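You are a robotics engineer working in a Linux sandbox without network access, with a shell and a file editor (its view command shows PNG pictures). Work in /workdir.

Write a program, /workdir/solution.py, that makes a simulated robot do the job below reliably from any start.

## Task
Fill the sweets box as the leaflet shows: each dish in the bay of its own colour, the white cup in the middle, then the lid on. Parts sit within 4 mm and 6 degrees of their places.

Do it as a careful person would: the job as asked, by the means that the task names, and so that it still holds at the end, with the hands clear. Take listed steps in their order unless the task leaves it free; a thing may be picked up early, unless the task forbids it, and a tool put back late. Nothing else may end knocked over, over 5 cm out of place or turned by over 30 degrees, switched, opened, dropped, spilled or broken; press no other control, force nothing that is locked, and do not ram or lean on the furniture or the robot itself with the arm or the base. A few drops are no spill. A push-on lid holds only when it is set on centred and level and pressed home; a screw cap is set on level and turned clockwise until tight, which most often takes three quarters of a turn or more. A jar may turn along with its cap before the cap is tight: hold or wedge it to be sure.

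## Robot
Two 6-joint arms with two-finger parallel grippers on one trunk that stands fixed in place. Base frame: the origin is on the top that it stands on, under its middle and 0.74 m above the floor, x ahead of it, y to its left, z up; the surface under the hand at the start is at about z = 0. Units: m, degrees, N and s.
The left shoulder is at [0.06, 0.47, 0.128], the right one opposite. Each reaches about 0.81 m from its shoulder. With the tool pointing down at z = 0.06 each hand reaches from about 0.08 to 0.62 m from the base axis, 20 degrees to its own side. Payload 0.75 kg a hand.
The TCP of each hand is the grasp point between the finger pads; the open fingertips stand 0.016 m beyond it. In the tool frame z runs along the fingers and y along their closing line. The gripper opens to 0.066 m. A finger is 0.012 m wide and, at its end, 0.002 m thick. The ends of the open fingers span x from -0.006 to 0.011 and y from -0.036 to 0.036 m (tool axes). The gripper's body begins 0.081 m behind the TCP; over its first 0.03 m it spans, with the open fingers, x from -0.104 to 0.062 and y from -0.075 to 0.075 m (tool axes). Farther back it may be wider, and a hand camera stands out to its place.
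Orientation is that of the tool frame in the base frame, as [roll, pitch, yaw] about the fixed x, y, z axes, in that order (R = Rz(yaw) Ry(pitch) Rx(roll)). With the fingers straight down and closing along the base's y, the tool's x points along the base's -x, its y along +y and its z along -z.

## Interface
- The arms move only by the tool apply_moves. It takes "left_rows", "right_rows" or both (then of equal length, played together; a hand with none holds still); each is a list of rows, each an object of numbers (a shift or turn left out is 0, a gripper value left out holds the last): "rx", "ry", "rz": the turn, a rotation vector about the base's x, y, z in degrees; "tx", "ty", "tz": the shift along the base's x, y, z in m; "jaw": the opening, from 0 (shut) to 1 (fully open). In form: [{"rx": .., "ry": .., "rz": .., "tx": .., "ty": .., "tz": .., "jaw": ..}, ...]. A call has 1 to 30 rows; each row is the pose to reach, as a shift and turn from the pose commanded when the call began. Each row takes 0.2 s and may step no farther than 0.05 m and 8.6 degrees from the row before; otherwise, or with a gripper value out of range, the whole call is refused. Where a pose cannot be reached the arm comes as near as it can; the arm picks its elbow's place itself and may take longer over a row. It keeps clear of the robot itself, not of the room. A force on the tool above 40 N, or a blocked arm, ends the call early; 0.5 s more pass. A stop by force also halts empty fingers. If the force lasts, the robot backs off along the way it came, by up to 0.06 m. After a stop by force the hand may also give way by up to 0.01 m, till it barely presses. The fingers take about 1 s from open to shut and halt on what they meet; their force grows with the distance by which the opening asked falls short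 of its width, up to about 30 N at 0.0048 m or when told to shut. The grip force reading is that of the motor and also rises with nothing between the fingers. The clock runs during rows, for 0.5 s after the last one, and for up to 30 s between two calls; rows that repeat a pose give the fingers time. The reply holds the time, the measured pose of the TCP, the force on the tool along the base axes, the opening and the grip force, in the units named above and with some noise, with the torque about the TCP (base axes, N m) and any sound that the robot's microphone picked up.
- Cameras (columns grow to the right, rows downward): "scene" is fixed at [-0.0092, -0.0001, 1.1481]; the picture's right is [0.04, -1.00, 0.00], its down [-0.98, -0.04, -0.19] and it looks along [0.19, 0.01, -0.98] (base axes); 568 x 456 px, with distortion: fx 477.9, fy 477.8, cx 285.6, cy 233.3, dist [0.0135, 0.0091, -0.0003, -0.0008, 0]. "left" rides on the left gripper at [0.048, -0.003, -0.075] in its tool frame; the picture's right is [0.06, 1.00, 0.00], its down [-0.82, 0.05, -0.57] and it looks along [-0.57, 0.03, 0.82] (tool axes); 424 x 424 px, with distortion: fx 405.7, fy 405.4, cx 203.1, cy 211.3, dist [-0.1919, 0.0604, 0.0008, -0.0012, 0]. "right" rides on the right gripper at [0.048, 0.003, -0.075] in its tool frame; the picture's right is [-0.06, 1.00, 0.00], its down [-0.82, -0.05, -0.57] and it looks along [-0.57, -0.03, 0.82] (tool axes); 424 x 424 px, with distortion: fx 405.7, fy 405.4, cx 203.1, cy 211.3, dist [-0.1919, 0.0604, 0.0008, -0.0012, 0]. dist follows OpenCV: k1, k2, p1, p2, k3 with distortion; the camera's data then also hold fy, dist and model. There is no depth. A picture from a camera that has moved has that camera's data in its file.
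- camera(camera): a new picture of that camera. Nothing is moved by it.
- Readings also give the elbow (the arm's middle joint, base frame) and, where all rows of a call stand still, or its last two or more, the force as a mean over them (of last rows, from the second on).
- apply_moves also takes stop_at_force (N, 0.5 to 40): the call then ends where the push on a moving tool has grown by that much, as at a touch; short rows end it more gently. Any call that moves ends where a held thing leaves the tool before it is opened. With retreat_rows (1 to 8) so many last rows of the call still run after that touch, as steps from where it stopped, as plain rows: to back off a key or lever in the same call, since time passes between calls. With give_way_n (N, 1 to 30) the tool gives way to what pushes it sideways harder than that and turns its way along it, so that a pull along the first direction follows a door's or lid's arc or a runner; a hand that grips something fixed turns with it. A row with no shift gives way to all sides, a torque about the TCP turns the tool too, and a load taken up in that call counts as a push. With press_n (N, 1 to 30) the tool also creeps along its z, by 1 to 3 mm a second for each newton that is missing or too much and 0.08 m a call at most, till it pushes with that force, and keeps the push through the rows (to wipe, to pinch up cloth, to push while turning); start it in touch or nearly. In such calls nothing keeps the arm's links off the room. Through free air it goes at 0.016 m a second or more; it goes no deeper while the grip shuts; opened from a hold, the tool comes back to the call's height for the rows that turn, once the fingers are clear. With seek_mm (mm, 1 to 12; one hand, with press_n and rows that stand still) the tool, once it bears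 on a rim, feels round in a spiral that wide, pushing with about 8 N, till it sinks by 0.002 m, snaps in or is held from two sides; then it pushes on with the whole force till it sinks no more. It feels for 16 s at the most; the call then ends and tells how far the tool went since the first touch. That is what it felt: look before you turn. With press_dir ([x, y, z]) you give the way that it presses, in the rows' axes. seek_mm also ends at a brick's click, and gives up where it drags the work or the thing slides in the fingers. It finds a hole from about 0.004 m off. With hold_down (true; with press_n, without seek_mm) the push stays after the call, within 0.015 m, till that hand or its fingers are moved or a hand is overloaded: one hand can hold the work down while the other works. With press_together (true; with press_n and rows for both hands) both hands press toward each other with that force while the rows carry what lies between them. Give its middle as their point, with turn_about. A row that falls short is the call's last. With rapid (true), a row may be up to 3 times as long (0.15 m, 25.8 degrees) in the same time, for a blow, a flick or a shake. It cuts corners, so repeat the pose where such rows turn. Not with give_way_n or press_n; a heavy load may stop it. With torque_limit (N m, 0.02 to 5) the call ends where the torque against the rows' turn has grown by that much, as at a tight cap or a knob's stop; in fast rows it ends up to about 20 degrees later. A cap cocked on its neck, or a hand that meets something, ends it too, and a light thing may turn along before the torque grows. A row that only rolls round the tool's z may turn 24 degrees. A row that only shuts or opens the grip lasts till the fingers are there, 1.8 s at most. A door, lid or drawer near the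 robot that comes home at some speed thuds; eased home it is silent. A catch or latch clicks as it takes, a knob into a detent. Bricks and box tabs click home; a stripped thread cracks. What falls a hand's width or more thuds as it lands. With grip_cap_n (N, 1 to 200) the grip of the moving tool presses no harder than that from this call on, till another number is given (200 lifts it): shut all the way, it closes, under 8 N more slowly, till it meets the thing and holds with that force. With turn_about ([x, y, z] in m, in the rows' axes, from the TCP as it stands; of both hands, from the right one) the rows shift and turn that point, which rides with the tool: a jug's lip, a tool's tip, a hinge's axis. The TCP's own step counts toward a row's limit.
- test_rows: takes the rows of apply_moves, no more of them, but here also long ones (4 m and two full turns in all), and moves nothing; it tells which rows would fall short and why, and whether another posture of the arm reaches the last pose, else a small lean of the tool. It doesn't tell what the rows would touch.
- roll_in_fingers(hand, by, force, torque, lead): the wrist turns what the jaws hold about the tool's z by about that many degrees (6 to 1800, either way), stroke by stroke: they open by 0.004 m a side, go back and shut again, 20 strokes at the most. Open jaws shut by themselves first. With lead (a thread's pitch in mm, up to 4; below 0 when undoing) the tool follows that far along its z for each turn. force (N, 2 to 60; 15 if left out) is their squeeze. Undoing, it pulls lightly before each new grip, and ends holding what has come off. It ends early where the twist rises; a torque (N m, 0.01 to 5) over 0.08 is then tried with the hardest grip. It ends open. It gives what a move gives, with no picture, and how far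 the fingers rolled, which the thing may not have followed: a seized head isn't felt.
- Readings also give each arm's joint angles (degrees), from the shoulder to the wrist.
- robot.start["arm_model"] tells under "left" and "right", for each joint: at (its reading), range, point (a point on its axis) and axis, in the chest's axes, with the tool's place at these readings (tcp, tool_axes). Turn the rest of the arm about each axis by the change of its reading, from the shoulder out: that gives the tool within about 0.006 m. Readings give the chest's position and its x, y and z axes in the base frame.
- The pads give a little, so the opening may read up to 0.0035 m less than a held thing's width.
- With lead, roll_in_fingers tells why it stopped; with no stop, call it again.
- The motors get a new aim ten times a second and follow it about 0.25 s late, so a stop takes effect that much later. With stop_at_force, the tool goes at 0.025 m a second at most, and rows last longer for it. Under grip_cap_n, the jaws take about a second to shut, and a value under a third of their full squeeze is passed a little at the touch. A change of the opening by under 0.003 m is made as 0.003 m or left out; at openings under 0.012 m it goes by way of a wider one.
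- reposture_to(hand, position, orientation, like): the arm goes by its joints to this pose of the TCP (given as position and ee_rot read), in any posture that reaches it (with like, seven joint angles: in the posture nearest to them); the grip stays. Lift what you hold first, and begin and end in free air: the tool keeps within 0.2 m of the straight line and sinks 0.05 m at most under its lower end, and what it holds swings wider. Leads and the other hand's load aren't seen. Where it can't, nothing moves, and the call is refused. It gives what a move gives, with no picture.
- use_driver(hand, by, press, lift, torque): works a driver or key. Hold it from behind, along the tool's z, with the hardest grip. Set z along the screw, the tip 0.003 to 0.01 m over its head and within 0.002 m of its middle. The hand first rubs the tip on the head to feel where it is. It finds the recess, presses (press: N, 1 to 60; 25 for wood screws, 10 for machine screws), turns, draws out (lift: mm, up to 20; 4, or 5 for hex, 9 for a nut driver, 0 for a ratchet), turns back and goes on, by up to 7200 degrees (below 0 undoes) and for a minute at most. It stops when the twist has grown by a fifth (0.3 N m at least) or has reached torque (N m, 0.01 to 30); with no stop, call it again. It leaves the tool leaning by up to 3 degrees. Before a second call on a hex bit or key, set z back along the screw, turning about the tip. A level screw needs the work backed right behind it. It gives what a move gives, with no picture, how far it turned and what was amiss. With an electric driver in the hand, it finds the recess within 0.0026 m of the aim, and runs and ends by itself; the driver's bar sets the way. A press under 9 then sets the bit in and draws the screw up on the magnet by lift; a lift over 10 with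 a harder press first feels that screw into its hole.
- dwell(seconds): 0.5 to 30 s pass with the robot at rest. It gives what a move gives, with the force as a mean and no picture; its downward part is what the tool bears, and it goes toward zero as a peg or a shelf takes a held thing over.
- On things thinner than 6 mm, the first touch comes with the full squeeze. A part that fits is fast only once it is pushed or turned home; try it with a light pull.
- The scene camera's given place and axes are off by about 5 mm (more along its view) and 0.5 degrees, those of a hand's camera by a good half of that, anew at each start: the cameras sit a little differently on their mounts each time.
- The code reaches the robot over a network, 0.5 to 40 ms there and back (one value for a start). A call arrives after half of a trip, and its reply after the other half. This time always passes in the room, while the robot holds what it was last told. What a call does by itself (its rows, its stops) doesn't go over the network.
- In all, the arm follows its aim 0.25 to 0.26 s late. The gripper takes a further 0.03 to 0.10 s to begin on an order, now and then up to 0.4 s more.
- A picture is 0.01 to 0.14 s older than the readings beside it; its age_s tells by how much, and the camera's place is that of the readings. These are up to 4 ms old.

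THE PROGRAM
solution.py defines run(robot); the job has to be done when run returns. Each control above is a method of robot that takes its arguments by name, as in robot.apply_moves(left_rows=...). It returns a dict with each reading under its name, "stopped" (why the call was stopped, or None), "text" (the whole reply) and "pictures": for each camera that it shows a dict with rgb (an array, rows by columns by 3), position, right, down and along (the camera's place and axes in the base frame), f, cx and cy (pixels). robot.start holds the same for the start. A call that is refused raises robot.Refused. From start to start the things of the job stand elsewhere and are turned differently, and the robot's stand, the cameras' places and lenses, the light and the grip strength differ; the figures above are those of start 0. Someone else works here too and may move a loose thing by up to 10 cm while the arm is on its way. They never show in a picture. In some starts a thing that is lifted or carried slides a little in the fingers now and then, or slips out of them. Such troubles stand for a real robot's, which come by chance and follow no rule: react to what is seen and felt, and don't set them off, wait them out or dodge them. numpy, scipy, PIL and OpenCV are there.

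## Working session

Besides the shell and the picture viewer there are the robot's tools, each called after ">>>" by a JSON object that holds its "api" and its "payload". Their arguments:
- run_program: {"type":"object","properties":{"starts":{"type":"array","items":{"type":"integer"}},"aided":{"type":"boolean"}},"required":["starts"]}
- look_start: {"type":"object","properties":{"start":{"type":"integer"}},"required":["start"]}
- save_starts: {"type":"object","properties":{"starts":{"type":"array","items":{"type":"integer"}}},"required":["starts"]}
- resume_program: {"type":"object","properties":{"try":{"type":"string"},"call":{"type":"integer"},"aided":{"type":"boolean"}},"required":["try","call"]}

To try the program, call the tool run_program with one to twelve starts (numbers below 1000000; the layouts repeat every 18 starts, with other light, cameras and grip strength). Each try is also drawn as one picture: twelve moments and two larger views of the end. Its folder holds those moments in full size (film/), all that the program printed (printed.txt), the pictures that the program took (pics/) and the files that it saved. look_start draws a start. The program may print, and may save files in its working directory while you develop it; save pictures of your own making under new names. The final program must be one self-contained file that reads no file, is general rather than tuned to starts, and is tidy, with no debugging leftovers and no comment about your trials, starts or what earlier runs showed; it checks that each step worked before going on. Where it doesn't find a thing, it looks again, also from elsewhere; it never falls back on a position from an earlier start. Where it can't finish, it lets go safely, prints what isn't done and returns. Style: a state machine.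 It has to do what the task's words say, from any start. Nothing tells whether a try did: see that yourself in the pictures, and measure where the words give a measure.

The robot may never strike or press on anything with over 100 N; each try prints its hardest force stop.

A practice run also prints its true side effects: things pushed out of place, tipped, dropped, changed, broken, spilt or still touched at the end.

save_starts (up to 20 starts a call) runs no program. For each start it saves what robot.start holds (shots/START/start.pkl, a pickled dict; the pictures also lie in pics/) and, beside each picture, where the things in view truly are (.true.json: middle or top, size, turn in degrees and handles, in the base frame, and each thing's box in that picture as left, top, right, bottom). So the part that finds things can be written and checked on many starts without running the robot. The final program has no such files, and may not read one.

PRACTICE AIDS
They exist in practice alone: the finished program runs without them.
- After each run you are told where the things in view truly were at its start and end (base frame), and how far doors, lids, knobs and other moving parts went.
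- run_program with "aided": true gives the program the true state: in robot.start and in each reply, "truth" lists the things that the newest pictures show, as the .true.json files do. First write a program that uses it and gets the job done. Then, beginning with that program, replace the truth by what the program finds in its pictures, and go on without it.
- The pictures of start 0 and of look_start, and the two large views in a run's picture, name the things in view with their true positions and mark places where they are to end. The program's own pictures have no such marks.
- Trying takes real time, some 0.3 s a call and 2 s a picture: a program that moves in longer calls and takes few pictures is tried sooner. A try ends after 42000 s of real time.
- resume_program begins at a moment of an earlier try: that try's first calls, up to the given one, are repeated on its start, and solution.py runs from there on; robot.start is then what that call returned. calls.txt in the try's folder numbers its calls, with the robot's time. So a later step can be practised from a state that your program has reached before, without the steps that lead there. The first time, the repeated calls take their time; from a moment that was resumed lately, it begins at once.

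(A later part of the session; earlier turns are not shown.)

```bash
cd /workdir; ls; ls dev; wc -l dev/p*.py; cat dev/build.py; cat dev/p1_geom.py dev/p2_shapes.py
```

```text
dev
pics
runs
shots
solution.py
start0
__pycache__
arm0.py
ba.py
ba2.py
bench.py
boot.pkl
boot.py
build.py
data.py
old_p2_shapes.py
p1_geom.py
p2_shapes.py
p3_fit.py
p4_hand.py
p5_plan.py
p6_job.py
plot.py
show.py
slips.py
t1.py
t10.py
t11.py
t12.py
t13.py
t14.py
t15.py
t16.py
t17.py
t18.py
t19.py
t2.py
t20.py
t21.py
t22.py
t23.py
t24.py
t25.py
t3.py
t4.py
t5.py
t6.py
t7.py
t8.py
t9.py
truth.pkl
viz.py
   80 dev/p1_geom.py
  208 dev/p2_shapes.py
  353 dev/p3_fit.py
  174 dev/p4_hand.py
  167 dev/p5_plan.py
  382 dev/p6_job.py
   12 dev/plot.py
 1376 total
import sys,re
final='final' in sys.argv
out=[]
for p in ('p1_geom','p2_shapes','p3_fit','p4_hand','p5_plan','p6_job'):
    lines=open(f'/workdir/dev/{p}.py').read().split('\n')
    lines=[l for l in lines if not re.match(r'from p\d_\w+ import',l) and not (final and l.rstrip().endswith('#DEV'))]
    out.append('\n'.join(lines).strip('\n'))
s='\n\n\n'.join(out)+'\n'
s=re.sub(r'\n{4,}','\n\n\n',s)
open('/workdir/solution.py','w').write(s); compile(s,'solution.py','exec'); print(len(s.split('\n')),'lines')
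import copy
import itertools

import cv2
import numpy as np
from scipy.spatial import ConvexHull
from scipy.spatial.transform import Rotation

cv2.setNumThreads(1)
UP = np.array([0.0, 0.0, 1.0])


# ---------------------------------------------------------------- poses (4 x 4 matrices)

def pose(position=(0, 0, 0), turn=(0, 0, 0)):
    """Pose from a position and a rotation vector in degrees."""
    T = np.eye(4)
    T[:3, :3] = Rotation.from_rotvec(np.array(turn, float), degrees=True).as_matrix()
    T[:3, 3] = position
    return T


def framed(axes, position):
    """Pose from its x, y and z axes and a position."""
    return pose(position, Rotation.from_matrix(np.transpose(axes)).as_rotvec(degrees=True))


def yawed(yaw, position=(0, 0, 0)):
    return pose(position, (0, 0, yaw))


def inverse(T):
    V = np.eye(4)
    V[:3, :3] = T[:3, :3].T
    V[:3, 3] = -T[:3, :3].T @ T[:3, 3]
    return V


def carry(T, points):
    return np.asarray(points) @ T[:3, :3].T + T[:3, 3]


def turn_of(T):
    return Rotation.from_matrix(T[:3, :3]).as_rotvec(degrees=True)


def yaw_of(T):
    return bearing(T[:3, 0])


def bearing(v):
    return np.degrees(np.arctan2(v[1], v[0]))


def tilt_of(T):  #DEV
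    return np.degrees(np.arccos(np.clip(abs(T[2, 2]), 0, 1)))  #DEV


def shifted(T, shift):
    V = T.copy()
    V[:3, 3] += shift
    return V


def gap(A, B):
    """Shift (m) and turn (degrees) that take pose A to pose B, along the outer frame's axes."""
    return B[:3, 3] - A[:3, 3], turn_of(B @ inverse(A))


def nearest(poses, T):
    """Of several poses, the one that is turned most like T."""
    return min(poses, key=lambda V: norm(gap(V, T)[1]))


def wrap(angle, period=360.0):
    return (angle + period / 2) % period - period / 2


def norm(v):
    return np.linalg.norm(v, axis=-1)
from p1_geom import *  #DEV

# ---------------------------------------------------------------- shapes of the things

COLOURS = ("red", "blue", "green", "purple", "yellow", "pink")    # the leaflet's order, round the box
PARTS = COLOURS + ("white", "lid")
FLOOR, WALL_TOP, BAY_RADIUS = 0.0059, 0.020, 0.0562
DISH_WIDTH, DISH_HEIGHT, CUP_HEIGHT, LID_HEIGHT = 0.051, 0.030, 0.043, 0.0538
KNOB_RADIUS, KNOB_HEIGHT = 0.013, 0.0252
FULL_OPENING = 0.066
FINGERTIP = np.array([0.0026, 0.0, 0.016])    # the middle between the fingers' ends, in the tool frame
TAN30 = np.tan(np.radians(30))


def hexagon(apothem):
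    angles = np.radians(np.arange(6) * 60 - 30)
    return apothem / np.cos(np.radians(30)) * np.c_[np.cos(angles), np.sin(angles)]


def wedge(inner, outer, margin):
    """A sixth of a hexagonal ring along +x, its slanted sides drawn in by the margin."""
    a, b = (r * TAN30 - margin / np.cos(np.radians(30)) for r in (inner, outer))
    return np.array([[inner, -a], [outer, -b], [outer, b], [inner, a]])


def at(outline, z):
    return np.c_[outline, np.full(len(outline), z)]


def loop(points):
    return [(a, b) for a, b in zip(points, np.roll(points, -1, axis=0))]


def dots(outline, spacing=0.002):
    return np.vstack([np.linspace(a, b, int(norm(b - a) / spacing) + 1, endpoint=False) for a, b in loop(outline)])


def patch(outline):
    middle = outline.mean(0)
    return np.vstack([dots(middle + (outline - middle) * size, 0.004) for size in (1.0, 0.7, 0.4)])


class Shape:
    """Convex solids with named faces, edges to fit to a picture, and coloured marks to search for."""

    def __init__(self, corners, period=360, facets=8):
        self.corners, self.period, self.facets = np.vstack(corners), period, facets
        self.hull = ConvexHull(self.corners).equations
        self.planes = np.zeros((0, facets, 4))
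        self.faces = np.zeros((0, facets), object)
        self.edges = np.zeros((0, 2, 3))
        self.marks = []

    def solid(self, points, top, side=None):
        hull = ConvexHull(np.vstack(points)).equations
        hull = hull[np.unique(np.round(hull, 5) + 0.0, axis=0, return_index=True)[1]]
        assert len(hull) <= self.facets, (top, len(hull))  #DEV
        hull = hull[np.arange(self.facets) % len(hull)]
        names = np.array([top if plane[2] > 0.99 else side or top for plane in hull], object)
        self.planes = np.concatenate([self.planes, hull[None]])
        self.faces = np.concatenate([self.faces, names[None]])

    def lines(self, edges):
        self.edges = np.concatenate([self.edges, np.array(edges)])

    def mark(self, colour, z, points):
        self.marks.append((colour, at(points, z)))

    def among(self, other, T):
        """This shape, partly hidden by another one at pose T."""
        both = copy.copy(self)
        both.planes = np.concatenate([self.planes, other.planes @ inverse(T)])
        both.faces = np.concatenate([self.faces, other.faces])
        return both

    def plus(self, other, T):
        """This shape together with another one at pose T."""
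        both = self.among(other, T)
        both.edges = np.concatenate([self.edges, carry(T, other.edges)])
        both.marks = self.marks + [(colour, carry(T, points)) for colour, points in other.marks]
        return both

    def cast(self, origin, rays):
        """For each ray: how far along it the first face lies, and that face's name."""
        normals = self.planes[..., :3].astype(np.float32)
        slope = np.einsum("sfk,nk->sfn", normals, rays.astype(np.float32))
        height = (normals @ origin + self.planes[..., 3]).astype(np.float32)
        with np.errstate(divide="ignore", invalid="ignore"):
            reach = -height[..., None] / slope
        entry = np.where(slope < 0, reach, -np.inf)
        first, last = entry.max(1), np.where(slope >= 0, reach, np.inf).min(1)
        first[(first > last) | (first <= 0)] = np.inf
        solid, index = first.argmin(0), np.arange(len(rays))
        names = self.faces[solid, entry[solid, :, index].argmax(1)]
        depth = first[solid, index]
        names[np.isinf(depth)] = "around"
        return depth, names


def vessel(name, outer, inner, height, period):
    """An open dish with its rim at z = 0, filled with sweets."""
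    shape = Shape([at(outer, 0), at(outer, -height)], period)
    foot = 0.0014 - height
    for side, lining in zip(loop(outer), loop(inner)):
        corners = np.array(side + lining)
        shape.solid([at(corners, 0), at(corners, foot)], name + " rim", name + " wall")
    shape.solid([at(inner, -0.005), at(inner, foot)], "sweets")
    shape.lines(loop(at(outer, 0)) + loop(at(inner, 0)) + loop(at(outer, foot)))
    shape.lines(list(zip(at(outer, 0), at(outer, foot))))
    shape.mark(name, 0, dots((outer + inner) / 2))
    shape.mark(name + " sweets", -0.003, patch(inner * 0.75))
    return shape


def dish_shape(name):
    """A trapezoid with its long side toward +x."""
    near, far = BAY_RADIUS - DISH_WIDTH / 2, BAY_RADIUS + DISH_WIDTH / 2
    outer, inner = (wedge(near + rim, far - rim, 0.0026 + rim) - (BAY_RADIUS, 0) for rim in (0, 0.0033))
    return vessel(name, outer, inner, DISH_HEIGHT, 360)


def box_shape(filled=()):
    """The box on the table, its red bay toward +x. The pads of filled bays are not searched for."""
    base, ring, wall = hexagon(0.0945), hexagon(0.0282), hexagon(0.08475)
    shape = Shape([at(base, 0), at(wall, WALL_TOP)])
    shape.solid([at(base, 0), at(base, FLOOR)], "lacquer")
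    shape.lines(loop(at(base, 0)) + loop(at(base, FLOOR)))

    def pad(name, outline, T):
        face = carry(T, at(outline, FLOOR + 0.0002))
        shape.solid([face, at(face[:, :2], 0.001)], name + " pad")
        shape.lines(loop(face))
        if name not in filled:
            shape.mark(name, FLOOR, patch(face[:, :2]))

    def ridge(name, a, b, half, shoulder, top, T):
        across = np.array([[0, -1], [1, 0]]) @ (b - a) / norm(b - a) * half
        foot = np.array([a - across, b - across, b + across, a + across])
        crest = at(np.array([a, b]), top)
        shape.solid([carry(T, p) for p in (at(foot, FLOOR), at(foot, shoulder), crest)], name)
        shape.lines(carry(T, [crest, at(foot[:2], shoulder), at(foot[2:], shoulder)]))

    pad("white", hexagon(0.0232), np.eye(4))
    for k, colour in enumerate(COLOURS):
        T = yawed(60 * k)
        pad(colour, wedge(0.0326, 0.080, 0.00443), T)
        ridge("divider", ring[0], ring[1], 0.0021, 0.0136, 0.017, T)
        ridge("divider", ring[0], wall[0], 0.0021, 0.0136, 0.017, T)
        ridge("lacquer", wall[0], wall[1], 0.00145, 0.0183, WALL_TOP, T)
    return shape


def lid_shape():
    """The clear lid with the top of its plate at z = 0: only its band and knob are solid to the eye."""
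    outer, inner = hexagon(0.0912), hexagon(0.0865)
    angles = np.radians(np.arange(24) * 15)
    circle = np.c_[np.cos(angles), np.sin(angles)]
    foot, shoulder, face = at(KNOB_RADIUS * circle, 0.0086), at(KNOB_RADIUS * circle, 0.022), at(0.01 * circle, KNOB_HEIGHT)
    shape = Shape([at(outer, 0), at(outer, -LID_HEIGHT), at(hexagon(KNOB_RADIUS), KNOB_HEIGHT)], 60, 26)
    for side, lining in zip(loop(outer), loop(inner)):
        corners = np.array(side + lining)
        shape.solid([at(corners, 0), at(corners, -0.0005)], "gold band")
    shape.lines(loop(at(outer, 0)) + loop(at(inner, 0)) + loop(at(outer, -0.0005)))
    for lower, upper in ((foot, shoulder), (shoulder, face)):
        shape.solid([lower, upper], "gold knob")
        shape.lines(loop(lower) + list(zip(lower, upper)))
    shape.lines(loop(face))
    shape.mark("gold", 0, dots((outer + inner) / 2))
    shape.mark("gold", 0.8 * KNOB_HEIGHT, patch(0.008 * circle))
    shape.mark("clear", 0, dots(hexagon(0.079)))
    return shape


def leaflet_shape():
    """The leaflet's stand; the origin is in the middle of its front foot, x points to its back."""
    half = 0.21
    shape = Shape([[(x, y, z) for y in (-half, half) for x, z in ((0, 0), (0.193, 0), (0.0965, 0.265))]])
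    across = np.linspace(-half, half, 60)
    shape.mark("paper", 0.008, np.c_[np.full(60, 0.003), across])
    shape.mark("ground", 0, np.c_[np.full(60, -0.012), across])
    for side in (-1, 1):
        shape.mark("paper", 0.008, np.array([[0.003, side * (half - k * 0.004)] for k in range(1, 6)]))
        shape.mark("ground", 0.008, np.array([[0.003, side * (half + k * 0.004)] for k in range(1, 6)]))
    return shape


def finger(opening, side):
    """The corners of a finger's end and of its root, in the tool frame."""
    def corners(x0, x1, y0, y1, z):
        return np.array([[x, side * (opening / 2 + y), z] for x, y in ((x0, y0), (x1, y0), (x1, y1), (x0, y1))])
    return corners(-0.0023, 0.0076, 0, 0.002, FINGERTIP[2]), corners(-0.0281, 0.0215, 0.0071, 0.0336, -0.055)


def fingers_shape(opening):
    pair = [finger(opening, side) for side in (1, -1)]
    shape = Shape(pair[0] + pair[1])
    for tip, root in pair:
        shape.solid([tip, root], "dark finger")
        shape.lines([tip[:2], (tip[0], root[0]), (tip[2], root[2])])
    return shape


SHAPES = {colour: dish_shape(colour) for colour in COLOURS}
SHAPES.update(white=vessel("white", hexagon(DISH_WIDTH / 2), hexagon(0.022), CUP_HEIGHT, 60),
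              lid=lid_shape(), box=box_shape(), leaflet=leaflet_shape())
HEIGHTS = {name: -shape.corners[:, 2].min() for name, shape in SHAPES.items()}
SEATS = {colour: yawed(60 * k) @ pose((BAY_RADIUS, 0, FLOOR + DISH_HEIGHT)) for k, colour in enumerate(COLOURS)}
SEATS.update(white=pose((0, 0, FLOOR + CUP_HEIGHT)), lid=pose((0, 0, FLOOR + LID_HEIGHT)))
```

```bash
cd /workdir; cat dev/p3_fit.py
```

```text
from p2_shapes import *  #DEV

# ---------------------------------------------------------------- pictures and fitting shapes to them

# Hue (middle, half width; degrees), saturation (from, to) and brightness (from, to) after white balance.
PALETTE = {
    "red": (2, 14, 0.25, 2, 0.42, 2), "red sweets": (0, 360, -1, 0.22, 0.40, 2),
    "blue": (224, 13, 0.18, 2, 0.35, 2), "blue sweets": (43, 10, 0.28, 0.60, 0.40, 2),
    "green": (125, 35, 0.22, 2, 0.25, 2), "green sweets": (26, 9, 0.55, 2, 0.30, 2),
    "purple": (268, 28, 0.14, 2, 0.28, 2), "purple sweets": (46, 14, 0.17, 0.52, 0.35, 2),
    "yellow": (57, 13, 0.38, 2, 0.50, 2), "yellow sweets": (17, 13, 0.30, 2, 0.10, 0.60),
    "pink": (322, 30, 0.09, 0.50, 0.45, 2), "pink sweets": (90, 45, 0.04, 0.26, 0.40, 2),
    "white": (0, 360, -1, 0.16, 0.62, 2), "white sweets": (0, 12, 0.48, 2, 0.18, 2),
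    "gold": (51, 16, 0.42, 2, 0.42, 2), "clear": (0, 360, -1, 0.40, 0.20, 2), "dark": (0, 360, -1, 2, -1, 0.27),
    "table": (202, 11, 0.22, 2, 0.30, 2),
    "paper": (0, 360, -1, 0.17, 0.30, 2), "ground": (0, 360, 0.22, 2, 0.25, 2),
}
TABLE_TINT = np.array([0.72, 1.0, 1.17])


def white_balance(rgb):
    """Channel gains that give the blue table top its usual tint; None if too little of it shows."""
    hue, saturation, value = cv2.split(cv2.cvtColor(np.float32(rgb) / 255, cv2.COLOR_RGB2HSV))
    table = (abs(hue - 200) < 13) & (saturation > 0.2) & (value > 0.4)
    if table.sum() < 8000:
        return None
    tint = np.median(rgb[table], axis=0)
    return TABLE_TINT * tint[1] / tint


def camera_pose(picture):
    return framed([picture["right"], picture["down"], picture["along"]], picture["position"])


class View:
    """A picture with its camera at pose T."""

    def __init__(self, picture, T, gains):
        raw = np.float32(picture["rgb"][..., :3])
        self.rgb = raw * (1 + np.float32(np.subtract(gains, 1)) * (1 - (raw / 255) ** 6))    # burnt-out white stays white
        self.hsv = cv2.split(cv2.cvtColor(cv2.GaussianBlur(self.rgb, (0, 0), 0.6) / 255, cv2.COLOR_RGB2HSV))
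        self.maps = {}
        self.focal = np.array([picture["f"], picture.get("fy", picture["f"])])
        self.centre = np.array([picture["cx"], picture["cy"]])
        self.dist = np.array(picture.get("dist", np.zeros(5)), float)
        self.T = T
        self.blocked = np.zeros(self.rgb.shape[:2], np.float32)

    def project(self, points):
        local = carry(inverse(self.T), points)
        depth = np.maximum(local[..., 2], 1e-4)
        x, y = np.clip(local[..., 0] / depth, -2, 2), np.clip(local[..., 1] / depth, -2, 2)
        k1, k2, p1, p2, k3 = self.dist
        r = x * x + y * y
        radial = 1 + r * (k1 + r * (k2 + r * k3))
        bent = np.stack([x * radial + 2 * p1 * x * y + p2 * (r + 2 * x * x),
                         y * radial + 2 * p2 * x * y + p1 * (r + 2 * y * y)], -1)
        return bent * self.focal + self.centre

    def rays(self, pixels):
        flat = ((np.asarray(pixels, float) - self.centre) / self.focal).reshape(-1, 1, 2)
        flat = cv2.undistortPoints(flat, np.eye(3), self.dist).reshape(-1, 2)
        return np.c_[flat, np.ones(len(flat))] @ self.T[:3, :3].T

    def like(self, colour):
        """For each pixel, from 0 to 1, how well it matches a colour of the palette."""
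        if colour not in self.maps:
            middle, half, *limits = PALETTE[colour]
            hue, saturation, value = self.hsv
            margins = ((half - abs(wrap(hue - middle))) / 6, (saturation - limits[0]) / 0.1,
                       (limits[1] - saturation) / 0.1, (value - limits[2]) / 0.12, (limits[3] - value) / 0.12)
            self.maps[colour] = np.float32(np.prod([np.clip(m + 0.5, 0, 1) for m in margins], axis=0))
        return self.maps[colour]

    def behind(self, shape, T, margin=5):
        """This picture without the part that the shape at pose T hides."""
        rows, columns = self.blocked.shape
        grid = np.stack(np.meshgrid(np.arange(1.5, columns, 4), np.arange(1.5, rows, 4)), -1)
        depth = shape.cast(carry(inverse(T), self.T[:3, 3]), self.rays(grid) @ T[:3, :3])[0]
        hidden = cv2.resize(np.float32(np.isfinite(depth).reshape(grid.shape[:2])), None, fx=4, fy=4)
        rest = copy.copy(self)
        rest.blocked = np.maximum(self.blocked, cv2.dilate(hidden[:rows, :columns], np.ones((2 * margin + 1,) * 2)))
        return rest

    def free(self, pixels, margin=2):
        """Which pixels lie in the picture and are not hidden."""
        size = np.array(self.rgb.shape[1::-1])
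        inside = np.all((pixels >= margin) & (pixels <= size - 1 - margin), axis=-1)
        return inside & (sample(self.blocked, pixels) < 0.5)


def sample(image, pixels):
    grid = np.asarray(pixels, np.float32)
    flat = grid.reshape(-1, 2)
    rows = -(-max(len(flat), 1) // 1024)
    padded = np.zeros((rows * 1024, 2), np.float32)
    padded[:len(flat)] = flat
    values = cv2.remap(image, padded.reshape(rows, 1024, 2), None, cv2.INTER_LINEAR, borderMode=cv2.BORDER_REPLICATE)
    return values.reshape(rows * 1024, -1)[:len(flat)].reshape(grid.shape[:-1] + image.shape[2:])


def colour_gap(a, b):
    """How unlike two colours are; shade counts for less than hue. About 1 is a plain difference."""
    d = np.log(a + 20) - np.log(b + 20)
    shade = d.mean(-1)
    return np.sqrt((shade / 0.3) ** 2 + (norm(d - shade[..., None]) / 0.16) ** 2)


PLAIN = ("pad", "rim", "band", "knob", "finger")    # kinds of face whose name begins with their colour


def telling(face, other):
    """How well a face's colour marks its border with another face; 0 if it doesn't."""
    kind = face.split()[-1]
    if face == other:
        return 0
    if kind in PLAIN:
        return 3
    if kind == "wall":
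        return 2 if other != "sweets" else 0
    return 1 if (face, other) == ("lacquer", "around") else 0


def outline(view, shape, T, spacing=5.0):
    """Points on the shape's edges that show, each with its normal in the picture and the face behind that."""
    ends = view.project(carry(T, shape.edges))
    counts = np.clip(norm(ends[:, 1] - ends[:, 0]) / spacing, 1, 80).astype(int)
    edge = np.repeat(np.arange(len(counts)), counts)
    along = np.concatenate([(np.arange(n) + 0.5) / n for n in counts])[:, None]
    run = shape.edges[edge, 1] - shape.edges[edge, 0]
    points = shape.edges[edge, 0] + along * run
    pixels = view.project(carry(T, points))
    tangent = view.project(carry(T, points + 0.01 * run)) - pixels
    keep = view.free(pixels, 4) & (norm(tangent) > 1e-4)
    points, pixels, tangent, edge = points[keep], pixels[keep], tangent[keep], edge[keep]
    normals = np.c_[-tangent[:, 1], tangent[:, 0]] / norm(tangent)[:, None]
    if not len(points):
        return points, normals, np.zeros(0, object), edge
    eye = carry(inverse(T), view.T[:3, 3])
    shown = shape.cast(eye, points - eye)[0] > 1 - 0.0004 / norm(points - eye)
    points, pixels, normals, edge = points[shown], pixels[shown], normals[shown], edge[shown]
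    if not len(points):
        return points, normals, np.zeros(0, object), edge
    back, front = (shape.cast(eye, view.rays(pixels + side * normals) @ T[:3, :3])[1] for side in (-0.3, 0.3))
    rank = np.array([[telling(a, b), telling(b, a)] for a, b in zip(back, front)])
    flip, keep = rank[:, 1] > rank[:, 0], rank.max(1) > 0
    normals[flip] *= -1
    return points[keep], normals[keep], np.where(flip, front, back)[keep], edge[keep]


def weighted_median(values, weights):
    order = np.argsort(values, axis=0)
    middle = (np.cumsum(weights[order], axis=0) < weights.sum() / 2).sum(0)
    return np.take_along_axis(values, order, 0)[middle, np.arange(values.shape[1])]


def borders(view, pixels, normals, faces, edge, reach):
    """Along each point's normal: the offsets tried, how much each is like the border of its face, and its exact place."""
    steps = np.arange(-reach - 2, reach + 2.01, 0.5)
    tangents = np.c_[-normals[:, 1], normals[:, 0]]
    line = pixels[:, None] + steps[:, None] * normals[:, None]
    profile = sum(sample(view.rgb, line + s * tangents[:, None]) for s in (-1.3, 0, 1.3)) / 3
    own, coloured = np.zeros((len(pixels), 3)), np.zeros(line.shape[:2])
    nearness = np.exp(-0.5 * ((steps + 1.5) / (reach / 3)) ** 2)
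    groups = np.array([f if f.split()[-1] in ("pad", "rim") else f"{f} {e}" for f, e in zip(faces, edge)])
    for group in set(groups):
        members = groups == group
        colour, *_, kind = faces[members][0].split() * 2
        if kind in PLAIN:
            coloured[members] = sample(view.like(colour), line[members])
            weights = (coloured[members] + 0.02) * nearness
            own[members] = weighted_median(profile[members].reshape(-1, 3), weights.ravel())
        else:
            own[members] = np.median(profile[members, int(2 * reach) + 1], axis=0)
    contrast = norm(profile[:, 2:] - profile[:, :-2])
    middle, before, after = contrast[:, 3:-3], contrast[:, 2:-4], contrast[:, 4:-2]
    offsets = steps[4:-4]
    inside, outside = np.s_[:, 1:-7], np.s_[:, 7:-1]
    rim = np.array([f.endswith("rim") for f in faces])[:, None]
    gilded = np.array([f.startswith("gold") for f in faces])[:, None]
    # Glare takes a rim's colour toward white; it is then known by being brighter than the wall below it.
    to_white = 255 - own[:, None]
    glare = rim * np.clip(((profile - own[:, None]) * to_white).sum(-1) / ((to_white ** 2).sum(-1) + 1), 0, 1)
    foreign = colour_gap(profile, own[:, None] + glare[..., None] * to_white)
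    brightness = np.log(profile.max(-1) + 20)
    yellowness = np.log((profile[..., :2].mean(-1) + 20) / (profile[..., 2] + 20))
    darkening = rim * (brightness[inside] - brightness[outside])
    ending = np.maximum(np.sqrt(1 - np.exp(-2 * foreign[outside] ** 2)) * np.where(darkening < 0, 0.5, 1),
                        np.clip(darkening / 0.15, 0, 1))
    border = np.where(gilded, np.clip((yellowness[inside] - yellowness[outside]) / 0.25, 0, 1),
                      np.exp(-0.5 * foreign[inside] ** 2) * (1 - 0.2 * glare[inside]) * ending)
    if reach <= 3:
        # This near to the model's edge, any plain border will do where the colours fail.
        border = np.maximum(border, 0.3 * np.clip(colour_gap(profile[:, 1:-7], profile[:, 7:-1]), 0, 1))
    border = border * (1 - coloured[outside] * np.clip(-darkening / 0.1, 0, 1))
    peaks = (middle >= before) & (middle > after) & (middle > 6) & view.free(line[:, 4:-4])
    exact = offsets + 0.25 * (before - after) / np.minimum(before - 2 * middle + after, -1e-6)
    return offsets, np.sqrt(np.minimum(middle, 40) / 40) * border * peaks, exact


def find_edges(view, pixels, normals, faces, edge, reach):
    """For each point, how far along its normal the border of its face lies (NaN where none shows)."""
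    offsets, scores, exact = borders(view, pixels, normals, faces, edge, reach)
    scores = scores * np.exp(-0.5 * (offsets / reach) ** 2)
    best = np.arange(len(scores)), scores.argmax(1)
    return np.where(scores[best] > 0.12, exact[best], np.nan)


def likely_shifts(view, shape, T, keep=6, span=0.0135):
    """The shifts of pose T that bring most of the shape's edges near to borders in the picture."""
    points, normals, faces, edge = outline(view, shape, T)
    if len(points) < 12:
        return []
    points = carry(T, points)
    pixels = view.project(points)
    slopes = np.array([((view.project(points + step) - pixels) * normals).sum(1) for step in np.eye(3) / 1000]) * 1000
    scale = np.median(norm(slopes.T))
    reach = int(min(1.3 * span * scale, 70))
    offsets, scores, _ = borders(view, pixels, normals, faces, edge, reach)
    blur = np.hanning(2 * int(0.0028 * scale) + 5)[None]
    scores = np.minimum(cv2.filter2D(np.float32(scores), -1, blur), 1)
    shifts = np.array(list(itertools.product(np.linspace(-span, span, 21), repeat=3)))
    columns = np.clip(np.rint(2 * (shifts @ slopes - offsets[0])), 0, len(offsets) - 1).astype(int)
    totals = scores[np.arange(len(points)), columns].sum(1) * (1 - 0.1 * norm(shifts) / span)
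    found = []
    for _ in range(keep):
        found.append(shifts[totals.argmax()])
        totals[norm(shifts - found[-1]) < 0.0035] = 0
    return found


class Fit:
    """A fitted pose, with how many of the shape's edge points show in the picture and how many of them fit."""

    def __init__(self, T, count=0, shown=0):
        self.T, self.count, self.share = T, count, count / max(shown, 1)
        self.merit = count - 2 * (shown - count) if count >= 40 else -np.inf


def fit(view, shape, T, reaches, trust):
    """Pull the shape's edges onto those in the picture; `trust` is how far off (m, degrees) T may be."""
    first = T
    prior = 6 * np.diag(np.concatenate([np.broadcast_to(t, 3) for t in trust]) ** -2.0)    # points of an edge err alike
    nudges = np.diag([1e-4] * 3 + [0.05] * 3)
    for reach in reaches:
        points, normals, faces, edge = outline(view, shape, T)
        if len(points) < 12:
            return Fit(T)
        pixels = view.project(carry(T, points))
        offsets = find_edges(view, pixels, normals, faces, edge, reach)
        found = np.isfinite(offsets)
        if found.sum() < 12:
            return Fit(T)
        points, normals = points[found], normals[found]
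        goal = (pixels[found] * normals).sum(1) + offsets[found]

        def miss(V):
            return (view.project(carry(V, points)) * normals).sum(1) - goal

        slopes = np.array([(miss(T @ pose(n[:3], n[3:])) - miss(T)) / n.sum() for n in nudges]).T
        for width in np.geomspace(max(reach / 2, 1.2), max(0.8, reach / 6), 4):
            error = miss(T)
            weights = 1 / (1 + (error / width) ** 2) ** 2
            drift = inverse(first) @ T
            pull = slopes.T @ (weights * error) + prior @ np.r_[drift[:3, 3], turn_of(drift)]
            step = -np.linalg.solve(slopes.T @ (slopes * weights[:, None]) + prior, pull)
            T = T @ pose(step[:3], step[3:])
    tolerance = np.maximum(1, 0.00035 * view.focal[0] / norm(carry(T, points) - view.T[:3, 3]))
    return Fit(T, int((abs(miss(T)) < tolerance).sum()), len(found))


def search(view, shape, around, reach, yaws, cell=0.0025, keep=1):
    """Where the shape's coloured marks match best, level at the height of `around`: [(score, pose)]."""
    extent = max(norm(points[:, :2]).max() for _, points in shape.marks) + 2 * cell
    half = int(np.ceil(extent / cell))
    xs, ys = (around[k] + np.arange(-n - half, n + half + 1) * cell
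              for k, n in enumerate(np.ceil(np.broadcast_to(reach, 2) / cell)))
    plane = np.stack(np.meshgrid(xs, ys, indexing="ij"), -1)
    layers = []
    for colour, points in shape.marks:
        pixels = view.project(np.dstack([plane, np.full(plane.shape[:2], around[2] + points[:, 2].mean())]))
        layer = np.where(view.free(pixels), sample(view.like(colour), pixels), 0.15)
        layers.append(cv2.GaussianBlur(np.float32(layer), (0, 0), 0.0015 / cell))
    best, best_yaw = 0, 0
    for yaw in yaws:
        score = 0
        for layer, (_, points) in zip(layers, shape.marks):
            kernel = np.zeros((2 * half + 1,) * 2, np.float32)
            np.add.at(kernel, tuple(np.rint(carry(yawed(yaw), points)[:, :2].T / cell).astype(int) + half), 1 / len(points))
            score = score + np.log(np.maximum(cv2.matchTemplate(layer, kernel, cv2.TM_CCORR), 0.02))
        score = np.exp(score / len(layers))
        best_yaw, best = np.where(score > best, yaw, best_yaw), np.maximum(score, best)
    found = []
    for _ in range(keep):
        i, j = np.unravel_index(best.argmax(), best.shape)
        found.append((float(best[i, j]), yawed(best_yaw[i, j], (xs[i + half], ys[j + half], around[2]))))
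        cv2.circle(best, (int(j), int(i)), int(0.035 / cell), 0, -1)
    return found


def colour_match(view, shape, T):
    """How well the shape's marks show their colours at pose T, from 0 to 1."""
    scores = []
    for colour, points in shape.marks:
        pixels = view.project(carry(T, points))
        pixels = pixels[view.free(pixels)]
        if len(pixels):
            scores.append(max(sample(view.like(colour), pixels).mean(), 0.02))
    return float(np.exp(np.mean(np.log(scores)))) if scores else 0.0


def own_colours(view, name, shape, T):
    """Whether the thing at pose T shows the named thing's colours, rather than none or another dish's."""
    own = colour_match(view, shape, T)
    rivals = COLOURS if name in COLOURS else ()
    return own > 0.22 and all(colour_match(view, SHAPES[rival], T) <= own for rival in rivals)


def least_share(name):
    return 0.72 if name in ("lid", "box") else 0.8


def locate(view, name, shape, around, reach):
    """Search for a thing about a point and fit its shape, also from leaning starts; None if it doesn't show."""
    best = Fit(None)
    leans = [(0, 0, 0)] + [carry(yawed(yaw), (6 if name == "lid" else 13, 0, 0)) for yaw in range(0, 360, 60)]
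    for score, T in search(view, shape, around, reach, np.arange(0, shape.period, 4 + shape.period / 60), keep=2):
        for lean in leans[:1 if name == "box" else None] if score > 0.22 else ():
            rough = fit(view, shape, T @ pose(turn=lean), (14, 8), (0.04, (2.5, 2.5, 25.0)))
            result = fit(view, shape, rough.T, (8, 5, 3, 2), (0.04, 15.0))
            if result.merit > best.merit and result.share > least_share(name) and own_colours(view, name, shape, result.T):
                best = result
            if best.share > 0.95:
                return best
    return best if best.count else None


def track(view, name, shape, T, trust):
    """Fit a thing that should be near pose T, trying round about if it isn't; None if it doesn't show."""
    best = fit(view, shape, T, (4, 3, 2), trust)
    bar = best.merit + 0.05 * best.count
    for shift in likely_shifts(view, shape, T) if best.share < 0.92 else ():
        result = fit(view, shape, shifted(T, shift), (10, 6, 4, 3, 2), trust)
        if result.merit > bar:
            best, bar = result, result.merit
        if best.share > 0.95:
            break
    if best.share < 0.85:
        other = locate(view, name, shape, T[:3, 3], 0.04)
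        if other and other.merit > bar + 0.1 * best.count:
            other.T = nearest([other.T @ yawed(yaw) for yaw in range(0, 360, shape.period)], T)
            return other
    return best if best.count >= 40 and best.share > least_share(name) - 0.08 else None
```

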